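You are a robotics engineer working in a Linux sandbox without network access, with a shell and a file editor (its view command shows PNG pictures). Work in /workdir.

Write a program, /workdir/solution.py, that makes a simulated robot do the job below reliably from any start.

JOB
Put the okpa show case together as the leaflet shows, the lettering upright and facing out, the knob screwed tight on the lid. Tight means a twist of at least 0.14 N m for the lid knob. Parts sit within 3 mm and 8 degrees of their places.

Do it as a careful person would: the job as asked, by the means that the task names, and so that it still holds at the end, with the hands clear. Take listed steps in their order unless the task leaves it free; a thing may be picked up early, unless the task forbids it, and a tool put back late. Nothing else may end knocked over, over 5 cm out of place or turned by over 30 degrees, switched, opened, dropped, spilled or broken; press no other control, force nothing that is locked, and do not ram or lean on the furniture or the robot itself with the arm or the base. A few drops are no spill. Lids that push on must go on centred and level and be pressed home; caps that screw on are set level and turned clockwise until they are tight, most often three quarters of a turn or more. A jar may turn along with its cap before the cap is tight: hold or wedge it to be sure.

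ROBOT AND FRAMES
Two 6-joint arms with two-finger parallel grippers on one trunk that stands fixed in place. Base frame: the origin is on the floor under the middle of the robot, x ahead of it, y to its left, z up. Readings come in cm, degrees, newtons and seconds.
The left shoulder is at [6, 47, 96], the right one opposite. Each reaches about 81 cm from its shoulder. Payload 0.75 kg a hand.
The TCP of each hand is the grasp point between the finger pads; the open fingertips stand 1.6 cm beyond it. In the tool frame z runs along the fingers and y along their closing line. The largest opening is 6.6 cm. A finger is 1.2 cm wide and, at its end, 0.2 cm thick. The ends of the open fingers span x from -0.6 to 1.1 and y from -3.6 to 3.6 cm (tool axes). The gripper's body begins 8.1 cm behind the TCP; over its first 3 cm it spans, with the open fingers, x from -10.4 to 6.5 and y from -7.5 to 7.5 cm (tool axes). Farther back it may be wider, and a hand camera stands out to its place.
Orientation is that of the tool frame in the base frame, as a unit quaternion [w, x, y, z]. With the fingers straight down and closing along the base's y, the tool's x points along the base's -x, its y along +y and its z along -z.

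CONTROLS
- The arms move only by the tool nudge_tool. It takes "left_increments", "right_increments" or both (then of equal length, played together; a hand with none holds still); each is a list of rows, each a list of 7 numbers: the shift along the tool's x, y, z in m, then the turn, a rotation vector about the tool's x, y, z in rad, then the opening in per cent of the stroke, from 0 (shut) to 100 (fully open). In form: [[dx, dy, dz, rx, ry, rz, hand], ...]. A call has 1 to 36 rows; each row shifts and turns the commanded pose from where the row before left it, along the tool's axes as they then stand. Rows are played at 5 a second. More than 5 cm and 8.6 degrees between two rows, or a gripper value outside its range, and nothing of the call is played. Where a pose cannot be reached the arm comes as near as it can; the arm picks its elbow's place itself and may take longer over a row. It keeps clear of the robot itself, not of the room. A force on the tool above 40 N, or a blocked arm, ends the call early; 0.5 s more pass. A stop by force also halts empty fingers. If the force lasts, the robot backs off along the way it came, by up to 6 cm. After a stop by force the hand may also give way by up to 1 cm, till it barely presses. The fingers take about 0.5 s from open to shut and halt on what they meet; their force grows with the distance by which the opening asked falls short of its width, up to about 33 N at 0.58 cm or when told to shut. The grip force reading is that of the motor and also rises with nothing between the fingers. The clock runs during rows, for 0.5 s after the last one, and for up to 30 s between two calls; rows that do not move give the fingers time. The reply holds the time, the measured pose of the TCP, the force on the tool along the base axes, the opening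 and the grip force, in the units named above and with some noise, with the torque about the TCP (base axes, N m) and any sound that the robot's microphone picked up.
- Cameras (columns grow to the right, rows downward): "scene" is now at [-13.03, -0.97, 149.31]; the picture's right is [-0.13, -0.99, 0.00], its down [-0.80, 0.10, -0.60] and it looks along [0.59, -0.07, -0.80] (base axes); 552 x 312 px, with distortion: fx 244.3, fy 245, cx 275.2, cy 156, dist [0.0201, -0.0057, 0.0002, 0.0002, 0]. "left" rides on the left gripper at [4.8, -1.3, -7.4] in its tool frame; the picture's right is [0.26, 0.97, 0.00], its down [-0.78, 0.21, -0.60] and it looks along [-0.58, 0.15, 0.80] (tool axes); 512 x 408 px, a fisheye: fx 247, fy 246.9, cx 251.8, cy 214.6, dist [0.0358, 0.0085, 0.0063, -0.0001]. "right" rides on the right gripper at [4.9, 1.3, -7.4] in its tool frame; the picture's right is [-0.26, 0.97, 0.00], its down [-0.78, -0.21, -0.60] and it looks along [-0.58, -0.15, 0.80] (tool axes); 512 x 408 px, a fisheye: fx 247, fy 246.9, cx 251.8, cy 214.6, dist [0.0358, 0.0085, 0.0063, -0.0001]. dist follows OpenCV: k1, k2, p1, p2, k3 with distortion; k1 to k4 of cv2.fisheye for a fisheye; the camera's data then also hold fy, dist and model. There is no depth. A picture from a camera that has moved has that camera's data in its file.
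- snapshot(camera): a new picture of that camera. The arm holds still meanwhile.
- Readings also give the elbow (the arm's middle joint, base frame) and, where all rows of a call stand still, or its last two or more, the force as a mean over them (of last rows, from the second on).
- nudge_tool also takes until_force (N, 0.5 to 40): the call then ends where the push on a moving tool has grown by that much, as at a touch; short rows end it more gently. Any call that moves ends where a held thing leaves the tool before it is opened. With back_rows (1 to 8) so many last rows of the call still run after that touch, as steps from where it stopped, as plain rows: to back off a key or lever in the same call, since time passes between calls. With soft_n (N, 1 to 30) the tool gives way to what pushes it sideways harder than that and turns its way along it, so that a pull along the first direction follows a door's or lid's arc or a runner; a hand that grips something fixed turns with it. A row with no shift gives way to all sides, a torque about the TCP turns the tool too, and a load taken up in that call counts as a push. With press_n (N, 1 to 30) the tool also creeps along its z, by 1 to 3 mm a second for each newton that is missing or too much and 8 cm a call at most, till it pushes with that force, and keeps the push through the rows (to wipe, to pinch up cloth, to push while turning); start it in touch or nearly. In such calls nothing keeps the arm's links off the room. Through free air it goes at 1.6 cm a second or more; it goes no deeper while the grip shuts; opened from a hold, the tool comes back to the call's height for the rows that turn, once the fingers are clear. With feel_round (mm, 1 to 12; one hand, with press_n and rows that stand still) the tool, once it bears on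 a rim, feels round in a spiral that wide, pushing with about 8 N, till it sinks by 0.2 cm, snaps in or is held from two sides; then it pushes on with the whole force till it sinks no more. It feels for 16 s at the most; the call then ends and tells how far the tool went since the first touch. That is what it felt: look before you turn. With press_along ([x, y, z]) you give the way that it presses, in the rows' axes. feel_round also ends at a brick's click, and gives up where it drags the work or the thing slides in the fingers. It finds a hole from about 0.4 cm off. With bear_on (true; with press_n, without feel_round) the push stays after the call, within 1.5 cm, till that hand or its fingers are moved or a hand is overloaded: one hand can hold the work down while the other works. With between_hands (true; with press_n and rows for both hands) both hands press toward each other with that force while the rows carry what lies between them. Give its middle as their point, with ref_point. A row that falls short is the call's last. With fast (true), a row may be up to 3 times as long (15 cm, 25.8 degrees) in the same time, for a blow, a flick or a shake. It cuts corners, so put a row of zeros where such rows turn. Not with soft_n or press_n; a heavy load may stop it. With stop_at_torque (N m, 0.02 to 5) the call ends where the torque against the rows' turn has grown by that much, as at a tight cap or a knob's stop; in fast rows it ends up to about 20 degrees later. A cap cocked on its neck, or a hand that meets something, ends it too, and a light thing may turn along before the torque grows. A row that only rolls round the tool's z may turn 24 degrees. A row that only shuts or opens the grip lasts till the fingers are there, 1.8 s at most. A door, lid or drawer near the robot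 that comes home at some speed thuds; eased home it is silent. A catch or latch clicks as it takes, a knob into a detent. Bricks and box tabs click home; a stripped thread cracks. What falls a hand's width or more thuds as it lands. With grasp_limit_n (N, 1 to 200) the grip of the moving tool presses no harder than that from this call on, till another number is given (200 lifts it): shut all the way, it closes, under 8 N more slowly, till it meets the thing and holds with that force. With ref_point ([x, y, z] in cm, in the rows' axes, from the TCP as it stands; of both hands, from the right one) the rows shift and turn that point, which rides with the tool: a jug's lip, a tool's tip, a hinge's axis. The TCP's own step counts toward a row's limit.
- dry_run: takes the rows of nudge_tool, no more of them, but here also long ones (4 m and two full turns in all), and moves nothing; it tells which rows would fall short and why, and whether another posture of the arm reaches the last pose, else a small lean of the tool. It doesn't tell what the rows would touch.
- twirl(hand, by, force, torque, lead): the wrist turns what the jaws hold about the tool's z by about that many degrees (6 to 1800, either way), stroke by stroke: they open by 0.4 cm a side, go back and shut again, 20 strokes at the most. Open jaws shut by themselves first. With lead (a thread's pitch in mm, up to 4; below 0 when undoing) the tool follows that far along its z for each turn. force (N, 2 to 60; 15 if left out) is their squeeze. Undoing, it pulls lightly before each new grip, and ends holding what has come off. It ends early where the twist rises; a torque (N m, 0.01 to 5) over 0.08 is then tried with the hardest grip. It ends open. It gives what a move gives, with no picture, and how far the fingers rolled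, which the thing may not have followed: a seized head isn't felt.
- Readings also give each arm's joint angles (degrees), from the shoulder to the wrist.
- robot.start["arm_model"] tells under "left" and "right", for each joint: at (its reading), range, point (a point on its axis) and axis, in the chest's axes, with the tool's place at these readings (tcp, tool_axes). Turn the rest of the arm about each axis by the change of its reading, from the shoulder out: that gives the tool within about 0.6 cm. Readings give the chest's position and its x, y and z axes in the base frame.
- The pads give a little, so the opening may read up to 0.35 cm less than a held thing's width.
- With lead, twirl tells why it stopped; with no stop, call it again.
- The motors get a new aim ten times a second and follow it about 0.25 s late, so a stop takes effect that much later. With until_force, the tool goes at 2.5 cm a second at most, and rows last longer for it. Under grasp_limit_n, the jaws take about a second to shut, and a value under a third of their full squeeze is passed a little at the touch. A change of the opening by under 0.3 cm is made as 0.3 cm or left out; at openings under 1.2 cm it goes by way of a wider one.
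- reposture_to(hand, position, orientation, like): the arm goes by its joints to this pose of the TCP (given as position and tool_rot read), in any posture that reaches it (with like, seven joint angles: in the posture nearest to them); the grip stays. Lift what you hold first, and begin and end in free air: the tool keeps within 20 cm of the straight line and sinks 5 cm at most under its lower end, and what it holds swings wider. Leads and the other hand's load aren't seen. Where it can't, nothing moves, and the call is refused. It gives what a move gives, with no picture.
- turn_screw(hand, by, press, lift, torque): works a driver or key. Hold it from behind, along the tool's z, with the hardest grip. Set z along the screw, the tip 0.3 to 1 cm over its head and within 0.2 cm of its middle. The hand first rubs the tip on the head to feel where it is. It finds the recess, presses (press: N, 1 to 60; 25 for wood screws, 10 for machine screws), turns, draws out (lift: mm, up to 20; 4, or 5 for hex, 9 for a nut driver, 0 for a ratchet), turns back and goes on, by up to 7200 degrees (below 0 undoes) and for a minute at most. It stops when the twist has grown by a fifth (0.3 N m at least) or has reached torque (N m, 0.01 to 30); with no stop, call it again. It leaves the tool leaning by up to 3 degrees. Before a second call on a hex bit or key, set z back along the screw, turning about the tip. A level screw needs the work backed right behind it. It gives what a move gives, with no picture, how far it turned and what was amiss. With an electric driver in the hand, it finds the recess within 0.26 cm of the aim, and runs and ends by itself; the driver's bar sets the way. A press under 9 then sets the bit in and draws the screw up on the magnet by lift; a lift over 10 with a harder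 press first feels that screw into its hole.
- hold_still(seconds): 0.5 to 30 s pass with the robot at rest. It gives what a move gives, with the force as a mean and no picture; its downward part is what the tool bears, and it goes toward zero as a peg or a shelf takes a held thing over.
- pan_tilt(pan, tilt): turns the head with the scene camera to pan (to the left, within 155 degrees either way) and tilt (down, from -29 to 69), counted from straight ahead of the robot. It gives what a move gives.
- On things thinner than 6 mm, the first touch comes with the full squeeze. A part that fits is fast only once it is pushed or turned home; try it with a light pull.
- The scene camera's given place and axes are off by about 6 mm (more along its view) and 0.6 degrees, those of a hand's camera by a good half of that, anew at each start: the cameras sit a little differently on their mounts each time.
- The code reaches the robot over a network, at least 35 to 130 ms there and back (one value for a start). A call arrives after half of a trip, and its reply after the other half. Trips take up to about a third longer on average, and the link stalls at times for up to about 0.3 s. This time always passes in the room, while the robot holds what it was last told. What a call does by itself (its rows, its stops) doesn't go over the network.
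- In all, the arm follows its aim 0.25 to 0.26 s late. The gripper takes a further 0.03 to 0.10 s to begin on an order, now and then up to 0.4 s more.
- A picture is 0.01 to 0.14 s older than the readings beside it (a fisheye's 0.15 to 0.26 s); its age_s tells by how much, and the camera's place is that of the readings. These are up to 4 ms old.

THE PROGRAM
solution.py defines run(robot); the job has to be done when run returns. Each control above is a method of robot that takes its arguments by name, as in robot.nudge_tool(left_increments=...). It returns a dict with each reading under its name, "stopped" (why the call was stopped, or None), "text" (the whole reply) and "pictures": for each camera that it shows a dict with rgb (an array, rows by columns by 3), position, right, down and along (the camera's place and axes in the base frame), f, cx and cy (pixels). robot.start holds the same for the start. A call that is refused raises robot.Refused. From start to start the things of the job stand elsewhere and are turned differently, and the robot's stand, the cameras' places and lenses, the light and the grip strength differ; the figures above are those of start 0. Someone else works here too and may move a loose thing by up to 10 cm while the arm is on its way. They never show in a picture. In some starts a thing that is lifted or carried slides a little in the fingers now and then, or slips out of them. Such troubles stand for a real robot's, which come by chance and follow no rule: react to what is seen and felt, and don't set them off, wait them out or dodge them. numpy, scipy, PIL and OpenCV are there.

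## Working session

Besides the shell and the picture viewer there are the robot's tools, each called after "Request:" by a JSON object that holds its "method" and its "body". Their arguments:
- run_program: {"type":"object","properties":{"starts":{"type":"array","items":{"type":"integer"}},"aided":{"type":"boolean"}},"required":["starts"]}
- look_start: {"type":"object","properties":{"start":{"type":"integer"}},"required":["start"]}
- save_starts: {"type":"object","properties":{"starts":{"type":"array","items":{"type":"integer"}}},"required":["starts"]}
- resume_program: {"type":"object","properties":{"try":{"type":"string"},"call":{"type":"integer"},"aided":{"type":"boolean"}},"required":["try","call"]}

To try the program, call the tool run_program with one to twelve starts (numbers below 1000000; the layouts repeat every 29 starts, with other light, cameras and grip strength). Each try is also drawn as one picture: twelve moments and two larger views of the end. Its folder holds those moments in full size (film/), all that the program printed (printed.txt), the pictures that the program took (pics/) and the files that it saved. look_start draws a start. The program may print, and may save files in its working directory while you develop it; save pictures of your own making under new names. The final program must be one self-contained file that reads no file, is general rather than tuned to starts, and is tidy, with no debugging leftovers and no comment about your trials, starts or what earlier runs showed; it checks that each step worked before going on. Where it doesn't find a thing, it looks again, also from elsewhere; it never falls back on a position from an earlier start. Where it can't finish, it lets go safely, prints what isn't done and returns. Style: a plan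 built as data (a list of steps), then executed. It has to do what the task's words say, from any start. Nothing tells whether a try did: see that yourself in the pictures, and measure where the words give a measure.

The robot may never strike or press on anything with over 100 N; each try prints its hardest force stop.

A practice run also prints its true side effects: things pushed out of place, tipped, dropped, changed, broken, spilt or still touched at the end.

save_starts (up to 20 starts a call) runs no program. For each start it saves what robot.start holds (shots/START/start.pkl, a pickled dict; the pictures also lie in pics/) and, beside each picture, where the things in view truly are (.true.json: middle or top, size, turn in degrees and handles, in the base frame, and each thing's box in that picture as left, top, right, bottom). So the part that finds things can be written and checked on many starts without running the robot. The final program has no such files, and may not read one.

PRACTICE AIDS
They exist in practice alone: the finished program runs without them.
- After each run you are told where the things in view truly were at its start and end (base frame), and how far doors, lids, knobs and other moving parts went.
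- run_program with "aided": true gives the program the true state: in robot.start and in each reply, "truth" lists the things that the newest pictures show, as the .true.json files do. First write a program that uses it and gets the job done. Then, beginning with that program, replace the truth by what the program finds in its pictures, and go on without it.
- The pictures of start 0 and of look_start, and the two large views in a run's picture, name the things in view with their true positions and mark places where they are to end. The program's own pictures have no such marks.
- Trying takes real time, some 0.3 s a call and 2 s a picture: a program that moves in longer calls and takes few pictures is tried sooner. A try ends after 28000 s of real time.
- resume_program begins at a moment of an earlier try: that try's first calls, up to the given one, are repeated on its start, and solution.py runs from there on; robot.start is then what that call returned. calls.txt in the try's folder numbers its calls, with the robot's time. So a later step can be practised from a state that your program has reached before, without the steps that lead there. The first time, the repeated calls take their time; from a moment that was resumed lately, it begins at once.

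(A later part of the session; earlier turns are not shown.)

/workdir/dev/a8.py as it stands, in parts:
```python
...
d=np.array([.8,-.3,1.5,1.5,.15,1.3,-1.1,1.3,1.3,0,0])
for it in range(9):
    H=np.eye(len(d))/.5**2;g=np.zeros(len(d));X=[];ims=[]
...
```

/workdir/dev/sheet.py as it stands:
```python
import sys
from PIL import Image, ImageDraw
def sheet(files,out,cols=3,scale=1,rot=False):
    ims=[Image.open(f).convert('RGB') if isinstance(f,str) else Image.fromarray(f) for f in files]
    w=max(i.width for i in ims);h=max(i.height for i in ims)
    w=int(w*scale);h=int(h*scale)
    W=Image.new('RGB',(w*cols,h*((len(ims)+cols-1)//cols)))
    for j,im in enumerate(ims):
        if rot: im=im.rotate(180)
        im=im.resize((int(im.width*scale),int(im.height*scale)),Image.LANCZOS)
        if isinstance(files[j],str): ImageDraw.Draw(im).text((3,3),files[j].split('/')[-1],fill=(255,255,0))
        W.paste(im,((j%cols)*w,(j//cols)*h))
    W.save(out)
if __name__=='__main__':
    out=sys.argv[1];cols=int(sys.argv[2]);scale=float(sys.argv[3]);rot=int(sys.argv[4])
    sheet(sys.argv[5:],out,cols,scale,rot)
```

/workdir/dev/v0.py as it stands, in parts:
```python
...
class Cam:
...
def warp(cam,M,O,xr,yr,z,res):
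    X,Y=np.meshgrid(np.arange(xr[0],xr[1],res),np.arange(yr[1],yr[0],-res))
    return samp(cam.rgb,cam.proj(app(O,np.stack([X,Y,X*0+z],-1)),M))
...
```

View /workdir/pics/a.png

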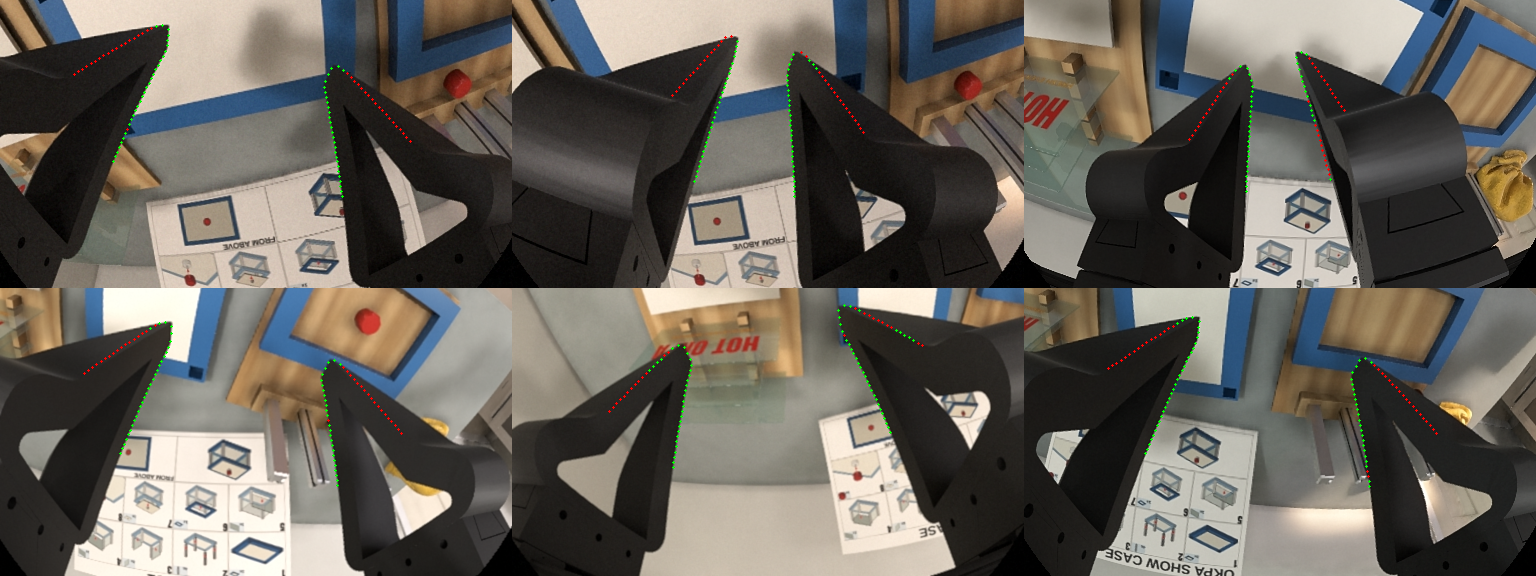

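```bash
cd /workdir; sed -i 's/^d=np.array(\[.8,.*/d=np.array([.8,-.15,1.55,1.55,.12,1.5,-2.2,1.7,2.1,-.03,.5])/; s/for it in range(9)/for it in range(14)/' dev/a8.py; python3 dev/a8.py | tail -16
```

```text
[ 0.83 -0.13  1.55  1.56  0.23  1.5  -2.32  2.04  2.87 -0.03  0.59] [0.1  0.99]
[ 0.83 -0.13  1.55  1.56  0.23  1.5  -2.32  2.04  2.87 -0.03  0.59] [0.11 0.99]
[ 0.83 -0.13  1.55  1.56  0.23  1.5  -2.32  2.04  2.87 -0.03  0.59] [0.1  0.99]
[ 0.83 -0.13  1.55  1.56  0.23  1.5  -2.32  2.04  2.87 -0.03  0.59] [0.11 0.99]
[ 0.83 -0.13  1.55  1.56  0.23  1.5  -2.32  2.04  2.87 -0.03  0.59] [0.1  0.99]
[0.833, -0.13, 1.549, 1.561, 0.23, 1.5, -2.321, 2.043, 2.871, -0.026, 0.586]
[[-0.02 -0.1  -0.05  0.05  0.04 -0.    0.13  0.99]
 [-0.01 -0.13  0.03  0.13 -0.03 -0.07  0.1   0.96]
 [-0.   -0.14  0.08  0.16 -0.07 -0.03  0.09  0.95]
 [-0.01  0.18 -0.32  0.16 -0.05 -0.01  0.08  0.99]
 [-0.02  0.16 -0.28  0.24 -0.04 -0.02  0.08  0.97]
 [-0.04  0.13 -0.22  0.23 -0.02 -0.13  0.17  0.88]]
[ 0.02 -0.04  0.18 -0.08  0.23  0.12  0.11  0.99] [0.2  0.21 0.34 0.17 0.24 0.21 0.03 0.01]
[-0.02  0.04  0.03 -0.09  0.04 -0.01  0.1   0.99] [0.25 0.25 0.32 0.16 0.17 0.18 0.02 0.01]
[[ 0.11 -0.19  0.56 -0.07  0.27  0.02  0.13  0.98]
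 [-0.   -0.41 -0.78  0.   -0.14 -0.13  0.07  1.  ]]
```

View /workdir/pics/a.png

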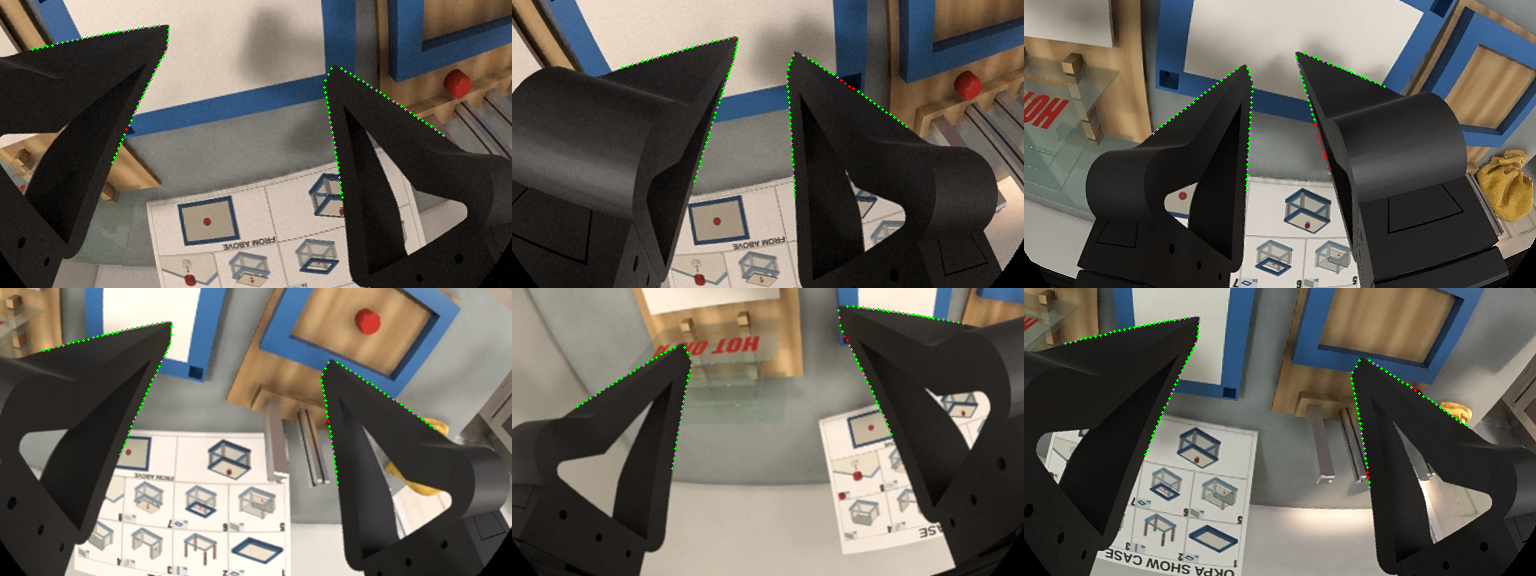

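```bash
cd /workdir; cat > dev/a9.py <<'EOF'
import sys,json; sys.path.insert(0,'dev')
from v1 import *
from sheet import sheet
ims=[]
for i in (0,3,9,12,18,22):
    s=pickle.load(open(f'shots/{i}/start.pkl','rb'));c=Cam(s['pictures']['scene'])
    im=np.clip(warp(c,c.T,np.eye(4),(15,85),(-65,65),74,.25),0,255).astype(np.uint8)
    for x in (25,30,35):
        im[::6,int((x-15)/.25)]=(255,0,0)
    ims.append(np.rot90(im).copy())
sheet(ims,'pics/a.png',3,1)
EOF
python3 dev/a9.py
```

```text
(no output)
```

View /workdir/pics/a.png

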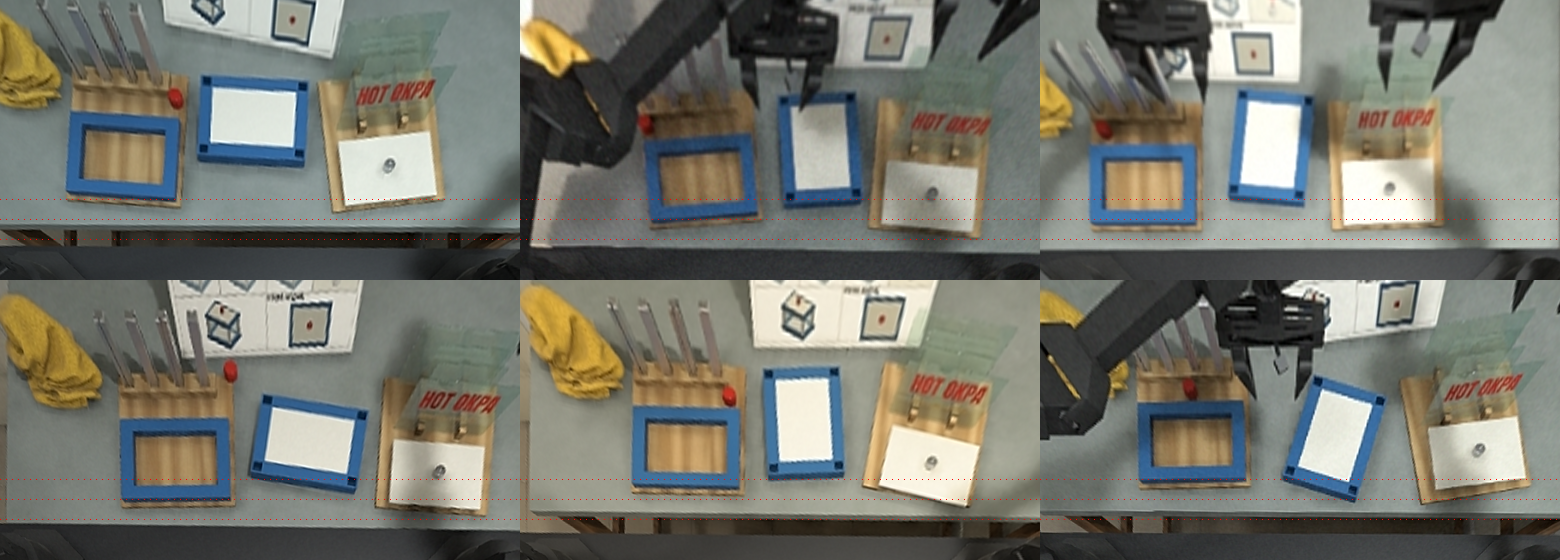

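```bash
cd /workdir; cat > dev/layouts.py <<'EOF'
import json,numpy as np
def truth(i):
    T={}
    for c in ['scene','left','right']:
        for t in json.load(open(f'/workdir/shots/{i}/pics/000_{c}.true.json'))['things']: T.setdefault((t['name'],tuple(t['centre'])),t)
    return list(T.values())
def r2(d): d=np.radians(d);return np.array([[np.cos(d),-np.sin(d)],[np.sin(d),np.cos(d)]])
def layout(i):
    T=truth(i);g=lambda n:[t for t in T if t['name']==n]
    ps=sorted(g('corner post'),key=lambda t:-t['centre'][1]);ya=ps[3]['yaw']
    L=np.mean([p['centre'][:2] for p in ps],0)-r2(ya)@[12.55,1.5]
    p=g('lettered pane')[0];yb=p['yaw']+90;R=np.array(p['centre'][:2])-r2(yb)@[3.6,0]
    pl=g('show case plinth')[0]
    return dict(L=(L,ya),R=(R,yb),P=(np.array(pl['centre'][:2]),pl['yaw']),edge=28 if L[0]>45.5 else 23)
EOF
cat > dev/a10.py <<'EOF'
import sys; sys.path.insert(0,'dev')
from layouts import *
np.set_printoptions(precision=0,suppress=True,linewidth=170)
TH=np.radians(np.arange(0,91,3.));D=58.5
def need(P,z,u,s,off=0):
    w=P[:,None]-u[:,None]*(20*np.sin(TH)+off)[None,:,None]-[6,47*s]
    ok=np.sqrt((w**2).sum(2)+(z+20*np.cos(TH)-96)**2)<D
    return np.where(ok.any(1),np.degrees(TH[ok.argmax(1)]),120)
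for i in range(29):
    l=layout(i);P0,y0=l['P']
    X,Y,A=[a.ravel() for a in np.meshgrid(np.arange(30,50,.5),np.arange(-25,20,.5),y0+np.arange(-28,29,4))]
    C=np.c_[X,Y];ex=np.c_[np.cos(np.radians(A)),np.sin(np.radians(A))];ey=ex[:,::-1]*[-1,1]
    ok=np.ones(len(C),bool)
    for a,b in((1,1),(1,-1),(-1,1),(-1,-1)):
        K=C+ex*13*a+ey*9.5*b
        ok&=(K[:,0]>l['edge']+.3)&(((K-l['L'][0])@r2(l['L'][1]))[:,1]<-14.8)&(((K-l['R'][0])@r2(l['R'][1]))[:,1]>14.8)
    C,ex,ey,A=C[ok],ex[ok],ey[ok],A[ok]
    post=np.array([[np.min([need(C+ex*11.5*a+ey*8*b,90.6,u,s) for u in(ex,-ex,ey,-ey)],0) for s in(1,-1)] for a,b in((1,1),(1,-1),(-1,1),(-1,-1))])
    pane=np.array([[np.min([need(C+c,102.5,u*k,s,off) for k in(1,-1)],0) for s in(1,-1)] for c,u,off in((ex*11.5,ey,2),(-ex*11.5,ey,2),(ey*8,ex,3),(-ey*8,ex,3))])
    kd=np.min([np.hypot(np.linalg.norm(C-[6,47*s],axis=1),20) for s in(1,-1)],0)
    w=np.maximum(post.min(1).max(0),pane.min(1).max(0));k=np.argmin(w+10*np.maximum(kd-58,0)+.1*kd)
    print(i,'to',C[k],round(A[k]),'from',P0,y0,'post',post[:,:,k].ravel(),'pane',pane[:,:,k].ravel(),'knob %.1f'%kd[k],'best %.1f'%kd.min(),'| L-only posts',post[:,0].max(0).min(),'R-only pane',pane[:,1].min(1).max())
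EOF
python3 dev/a10.py
```

```text
0 to [38.  4.] -89 from [52.  1.] -93.0 post [ 42.   3.  12.   0.   0. 120.   0.  33.] pane [ 63.   0.   0. 120.  18.  39.   0.   6.] knob 57.5 best 57.1 | L-only posts 42.0 R-only pane 39.0
1 to [ 37. -11.] -184 from [40. -7.] -180.0 post [ 36.   0.   0.   0. 120.   0.  45.  18.] pane [ 21.   0.  81.   9. 120.   0.  27.   3.] knob 51.5 best 51.5 | L-only posts 59.99999999999999 R-only pane 6.000000000000001
2 to [34.  6.] 89 from [38.  4.] 85.0 post [ 0. 33.  0. 66.  0.  0. 24.  0.] pane [  0. 120.  39.   0.   0.   6.   0.  30.] knob 53.3 best 53.3 | L-only posts 24.000000000000004 R-only pane 78.0
3 to [ 37. -12.] -184 from [ 46. -10.] -176.0 post [ 39.   0.   0.   0. 120.   0.  48.  15.] pane [ 24.   0.  90.   6. 120.   0.  33.   0.] knob 50.9 best 50.9 | L-only posts 66.0 R-only pane 6.000000000000001
4 to [38. 10.] -93 from [49.  7.] -105.0 post [ 27.  12.   0.   0.   0. 120.   0.  54.] pane [ 27.  12.   0. 120.   9.  51.   0.  21.] knob 53.5 best 51.4 | L-only posts 18.0 R-only pane 75.0
5 to [42.  6.] 0 from [44. -1.] -16.0 post [  6. 120.  51.  33.   0.  27.   0.   0.] pane [ 39.  69.   0.  12.   0. 120.  36.  15.] knob 58.2 best 58.2 | L-only posts 51.0 R-only pane 36.0
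6 to [38. -8.] -91 from [55. -4.] -91.0 post [120.   0.  45.   0.  12.  33.   0.   3.] pane [120.   0.   6.  42.  48.  12.  15.   0.] knob 54.9 best 54.9 | L-only posts 54.0 R-only pane 27.0
7 to [42. -6.] 178 from [52.  2.] 178.0 post [ 27.   0.   0.   0. 120.   3.  39.  51.] pane [ 15.   0.  84.  39. 120.   0.  18.  39.] knob 58.1 best 57.8 | L-only posts 48.00000000000001 R-only pane 27.0
8 to [ 42. -11.] 176 from [49. -4.] 180.0 post [ 42.   0.   0.   0. 120.   0.  63.  33.] pane [ 27.   0. 120.  27. 120.   0.  36.  18.] knob 54.7 best 54.7 | L-only posts 57.00000000000001 R-only pane 18.0
9 to [37. 14.] 178 from [46.  8.] 174.0 post [  0.   3.   0.  51.   9.  42.   0. 120.] pane [  0.  33.   3.  78.   0.  54.   0. 120.] knob 49.2 best 49.2 | L-only posts 9.0 R-only pane 57.00000000000001
10 to [36.  7.] -181 from [42.  1.] -169.0 post [  0.   0.   0.  27.  30.  21.   0. 120.] pane [  0.  12.  21.  51.  18.   9.   0. 120.] knob 54.1 best 54.0 | L-only posts 27.0 R-only pane 24.000000000000004
11 to [39.  6.] -85 from [47.  4.] -89.0 post [ 36.  12.   9.   0.   0. 120.   0.  39.] pane [ 60.   3.   0. 120.  12.  51.   0.  12.] knob 56.3 best 55.9 | L-only posts 36.0 R-only pane 59.99999999999999
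12 to [ 33. -15.] -90 from [ 42. -13.] -98.0 post [120.   0.  66.   0.  18.   0.   0.   0.] pane [120.   0.  27.   0.  54.   0.  30.   0.] knob 46.4 best 46.4 | L-only posts 120.0 R-only pane 0.0
13 to [34.  8.] 89 from [47.  4.] 81.0 post [ 0. 39.  0. 75.  0.  0. 21.  0.] pane [  0. 120.  30.   0.   0.   9.   0.  36.] knob 52.1 best 52.1 | L-only posts 21.0 R-only pane 48.00000000000001
14 to [42. 10.] 0 from [45.  8.] 0.0 post [  0. 120.  33.  51.   0.  42.   0.   0.] pane [ 30. 120.   0.  27.   0. 120.  15.  36.] knob 54.7 best 54.7 | L-only posts 33.0 R-only pane 45.0
15 to [ 36. -14.] 0 from [40. -7.] -16.0 post [ 42.  12. 120.   0.   0.   0.  45.   0.] pane [ 78.   3.  27.   0.  42.   0. 120.   0.] knob 49.5 best 49.5 | L-only posts 45.0 R-only pane 0.0
16 to [37. 10.] 2 from [40.  2.] 14.0 post [  0. 120.  21.  36.   0.  33.   0.   0.] pane [ 12.  69.   0.  18.   0. 120.   9.  24.] knob 52.2 best 52.2 | L-only posts 21.0 R-only pane 33.0
17 to [42. 14.] -1 from [46.  4.] 19.0 post [  0. 120.  24.  60.   0.  54.   0.   6.] pane [ 24. 120.   0.  33.   0. 120.   3.  54.] knob 52.7 best 52.7 | L-only posts 24.000000000000004 R-only pane 42.0
18 to [ 44. -12.] -193 from [49. -7.] -177.0 post [ 45.   0.   0.   0. 120.   0.  81.  30.] pane [ 30.   0. 120.  21. 120.   0.  39.  27.] knob 55.1 best 54.7 | L-only posts 120.0 R-only pane 18.0
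19 to [42. 10.] 178 from [45.  0.] 170.0 post [  0.   0.   0.  45.  36.  48.   0. 120.] pane [  0.  27.  33. 120.  15.  39.   0. 120.] knob 55.0 best 55.0 | L-only posts 36.0 R-only pane 36.0
20 to [42.  6.] 2 from [45.  1.] 22.0 post [  3. 120.  48.  39.   0.  30.   0.   0.] pane [ 36.  87.   0.  15.   0. 120.  36.  21.] knob 57.8 best 57.8 | L-only posts 39.0 R-only pane 39.0
21 to [42. -7.] -180 from [50. -2.] -164.0 post [ 30.   0.   0.   0. 120.   3.  39.  48.] pane [ 18.   0.  75.  36. 120.   0.  21.  30.] knob 57.1 best 57.1 | L-only posts 51.0 R-only pane 33.0
22 to [ 42. -16.] 179 from [45. -9.] 163.0 post [ 60.   0.   9.   0. 120.   0. 120.  18.] pane [ 39.   0. 120.  18. 120.   0.  63.   0.] knob 51.5 best 51.3 | L-only posts 63.0 R-only pane 3.0000000000000004
23 to [ 37. -10.] -178 from [45. -7.] -178.0 post [ 36.   0.   0.   0. 120.   0.  30.  24.] pane [ 18.   0.  60.  18. 120.   0.  24.   6.] knob 52.6 best 52.6 | L-only posts 45.0 R-only pane 12.000000000000002
24 to [37.  6.] -176 from [44.  2.] -176.0 post [  0.   0.   0.  21.  33.  24.   0. 120.] pane [  0.   6.  21.  57.  33.   3.   0. 120.] knob 55.5 best 55.2 | L-only posts 29.999999999999996 R-only pane 29.999999999999996
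25 to [34. -6.] -87 from [47. -3.] -87.0 post [60.  0. 33.  0.  0. 27.  0.  0.] pane [120.   0.   0.  36.  27.   3.   6.   0.] knob 53.7 best 53.7 | L-only posts 33.0 R-only pane 21.0
26 to [39.  9.] -95 from [50.  9.] -103.0 post [ 33.  12.   0.   0.   0. 120.   0.  54.] pane [ 27.  12.   0. 120.  12.  48.   0.  21.] knob 54.2 best 51.4 | L-only posts 18.0 R-only pane 72.0
27 to [42. -8.] 1 from [50. -0.] -23.0 post [ 39.  45. 120.   3.   0.   0.  33.   0.] pane [ 75.  36.  18.   0.  24.  27. 120.   0.] knob 56.7 best 56.7 | L-only posts 48.00000000000001 R-only pane 21.0
28 to [ 37. -12.] -2 from [44. -4.] 14.0 post [ 42.  18. 120.   0.   0.   0.  39.   0.] pane [ 75.   9.  21.   0.  30.   0. 120.   0.] knob 51.2 best 51.2 | L-only posts 45.0 R-only pane 9.0
```

```bash
cd /workdir; ls; ls dev runs; wc -l dev/*.py; cat dev/x_base.py
```

```text
dev
pics
runs
shots
solution.py
start0
dev:
a1.py
a10.py
a2.py
a3.py
a4.py
a5.py
a6.py
a7.py
a8.py
a9.py
layouts.py
ls.py
sheet.py
v0.py
v1.py
x1.py
x2.py
x3.py
x_base.py

runs:
002_start1
004_start0
005_start0
006_start2
   15 dev/a1.py
   22 dev/a10.py
    8 dev/a2.py
   14 dev/a3.py
   29 dev/a4.py
   31 dev/a5.py
   18 dev/a6.py
   26 dev/a7.py
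   47 dev/a8.py
   11 dev/a9.py
   14 dev/layouts.py
    6 dev/ls.py
   16 dev/sheet.py
   65 dev/v0.py
   99 dev/v1.py
   30 dev/x1.py
   50 dev/x2.py
   34 dev/x3.py
   67 dev/x_base.py
  602 total
import numpy as np, pickle, time
from scipy.spatial.transform import Rotation as Rot
np.set_printoptions(precision=2,suppress=True,linewidth=170)
def T(R=np.eye(3),p=(0,0,0)):
    M=np.eye(4);M[:3,:3]=R;M[:3,3]=p;return M
def inv(M): return T(M[:3,:3].T,-M[:3,:3].T@M[:3,3])
def Ra(ax,d): return Rot.from_euler(ax,d,degrees=True).as_matrix()
TOOL=np.array([[0,0,1.],[0,1,0],[-1,0,0]])
DOWN=np.diag([-1.,1,-1])
def ori(az,tilt,roll=0): return Ra('z',az)@Ra('y',-tilt)@DOWN@Ra('z',roll)
def fk(q,s):
    R=Ra('z',-s*q[0])@Ra('y',q[1]);p=np.array([6,47*s,96.])+R@[6,0,30]
    R=R@Ra('y',q[2]-90);p=p+R@[30,0,0]
    R=R@Ra('x',-s*q[3])@Ra('y',q[4])@Ra('x',-s*q[5]);p=p+R@[20,0,0]
    return T(R@TOOL,p)
def ik(M,s):
    w=M[:3,3]-20*M[:3,2]-[6,47*s,96];h=np.degrees(np.arctan2(w[1],w[0]));r=np.hypot(w[0],w[1]);d=np.hypot(r,w[2]);a=np.hypot(6,30)
    assert d<60.2,(M,d)
    al=np.degrees(np.arccos(np.clip((a*a+d*d-900)/(2*a*d),-1,1)));be=np.degrees(np.arccos(np.clip((a*a+900-d*d)/(60*a),-1,1)))
    off=np.degrees(np.arctan2(6,30));q1=90-np.degrees(np.arctan2(w[2],r))-al-off;q2=180-be+off
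    R=(Ra('z',h)@Ra('y',q1+q2-90)).T@M[:3,:3]@TOOL.T
    e=Rot.from_matrix(R).as_euler('XYX',degrees=True)
    return np.array([-s*h,q1,q2,-s*e[0],e[1],-s*e[2]])
def pose(o,h):
    w=o[h+'_tool_rot'];return T(Rot.from_quat(list(w[1:])+[w[0]]).as_matrix(),o[h+'_position'])
LOG=[]
class Arm:
    def __init__(s,robot,h):
        s.r=robot;s.h=h;s.s=1 if h=='left' else -1;s.read(robot.start);s.C=T(DOWN,s.M[:3,3]+[0,0,.8]);s.g=100
    def read(s,o):
        s.o=o;s.M=pose(o,s.h)
    def row(s,M):
        D=inv(s.C)@M;s.C=M.copy()
        return [*map(float,D[:3,3]/100),*map(float,Rot.from_matrix(D[:3,:3]).as_rotvec()),float(s.g)]
    def rows(s,M,step=3.,ang=7.):
        A=s.C.copy();rv=Rot.from_matrix(A[:3,:3].T@M[:3,:3]).as_rotvec();d=M[:3,3]-A[:3,3]
        n=int(max(1,np.ceil(np.linalg.norm(d)/step),np.ceil(np.degrees(np.linalg.norm(rv))/ang)))
        return [s.row(T(A[:3,:3]@Rot.from_rotvec(rv*i/n).as_matrix(),A[:3,3]+d*i/n)) for i in range(1,n+1)]
    def play(s,rows,quiet=False,tag='move',**k):
        for i in range(0,len(rows),36):
            o=s.r.nudge_tool(**{s.h+'_increments':rows[i:i+36]},**k);s.read(o)
            odd=[l for l in o['text'].split('\n') if not l.startswith(('t:','left_','right_','chest','head')) and 'allow a turn' not in l]
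            if odd: print('  !!',odd)
        LOG.append(dict(tag=tag,hand=s.h,C=s.C.copy(),o=o))
        if not quiet: print(s.h[0],'cmd',s.C[:3,3],'d',s.M[:3,3]-s.C[:3,3],'t',o['t'],'F',o[s.h+'_contact_force'],'g',o[s.h+'_opening'],o[s.h+'_gripper_force'])
        if o['stopped']: s.C=s.M.copy()
        return o
    def go(s,p,R=None,g=None,step=3.,**k):
        M=T(s.C[:3,:3] if R is None else R,p);ik(M,s.s)
        if g is not None:s.g=g
        return s.play(s.rows(M,step),**k)
    def jgo(s,p,R,**k):
        a=ik(s.C,s.s);b=ik(T(R,p),s.s);n=int(np.abs(b-a).sum()/7)+1
        return s.play([s.row(fk(a+(b-a)*i/n,s.s)) for i in range(1,n+1)],**k)
    def dq(s,d,**k):
        return s.play([s.row(fk(ik(s.C,s.s)+d,s.s))],**k)
    def grip(s,g,**k):
        s.g=g;return s.play([[0,0,0,0,0,0,g]]*2,**k)
    def snap(s,tag):
        o=s.r.snapshot(camera=s.h);LOG.append(dict(tag=tag,cam=s.h,o=o,read=s.o));return o
def snap(robot,cam,tag):
    o=robot.snapshot(camera=cam)
    LOG.append(dict(tag=tag,cam=cam,o=o))
    return o
def run(robot):
    try: main(robot)
    finally: pickle.dump(LOG,open('log.pkl','wb'))
```

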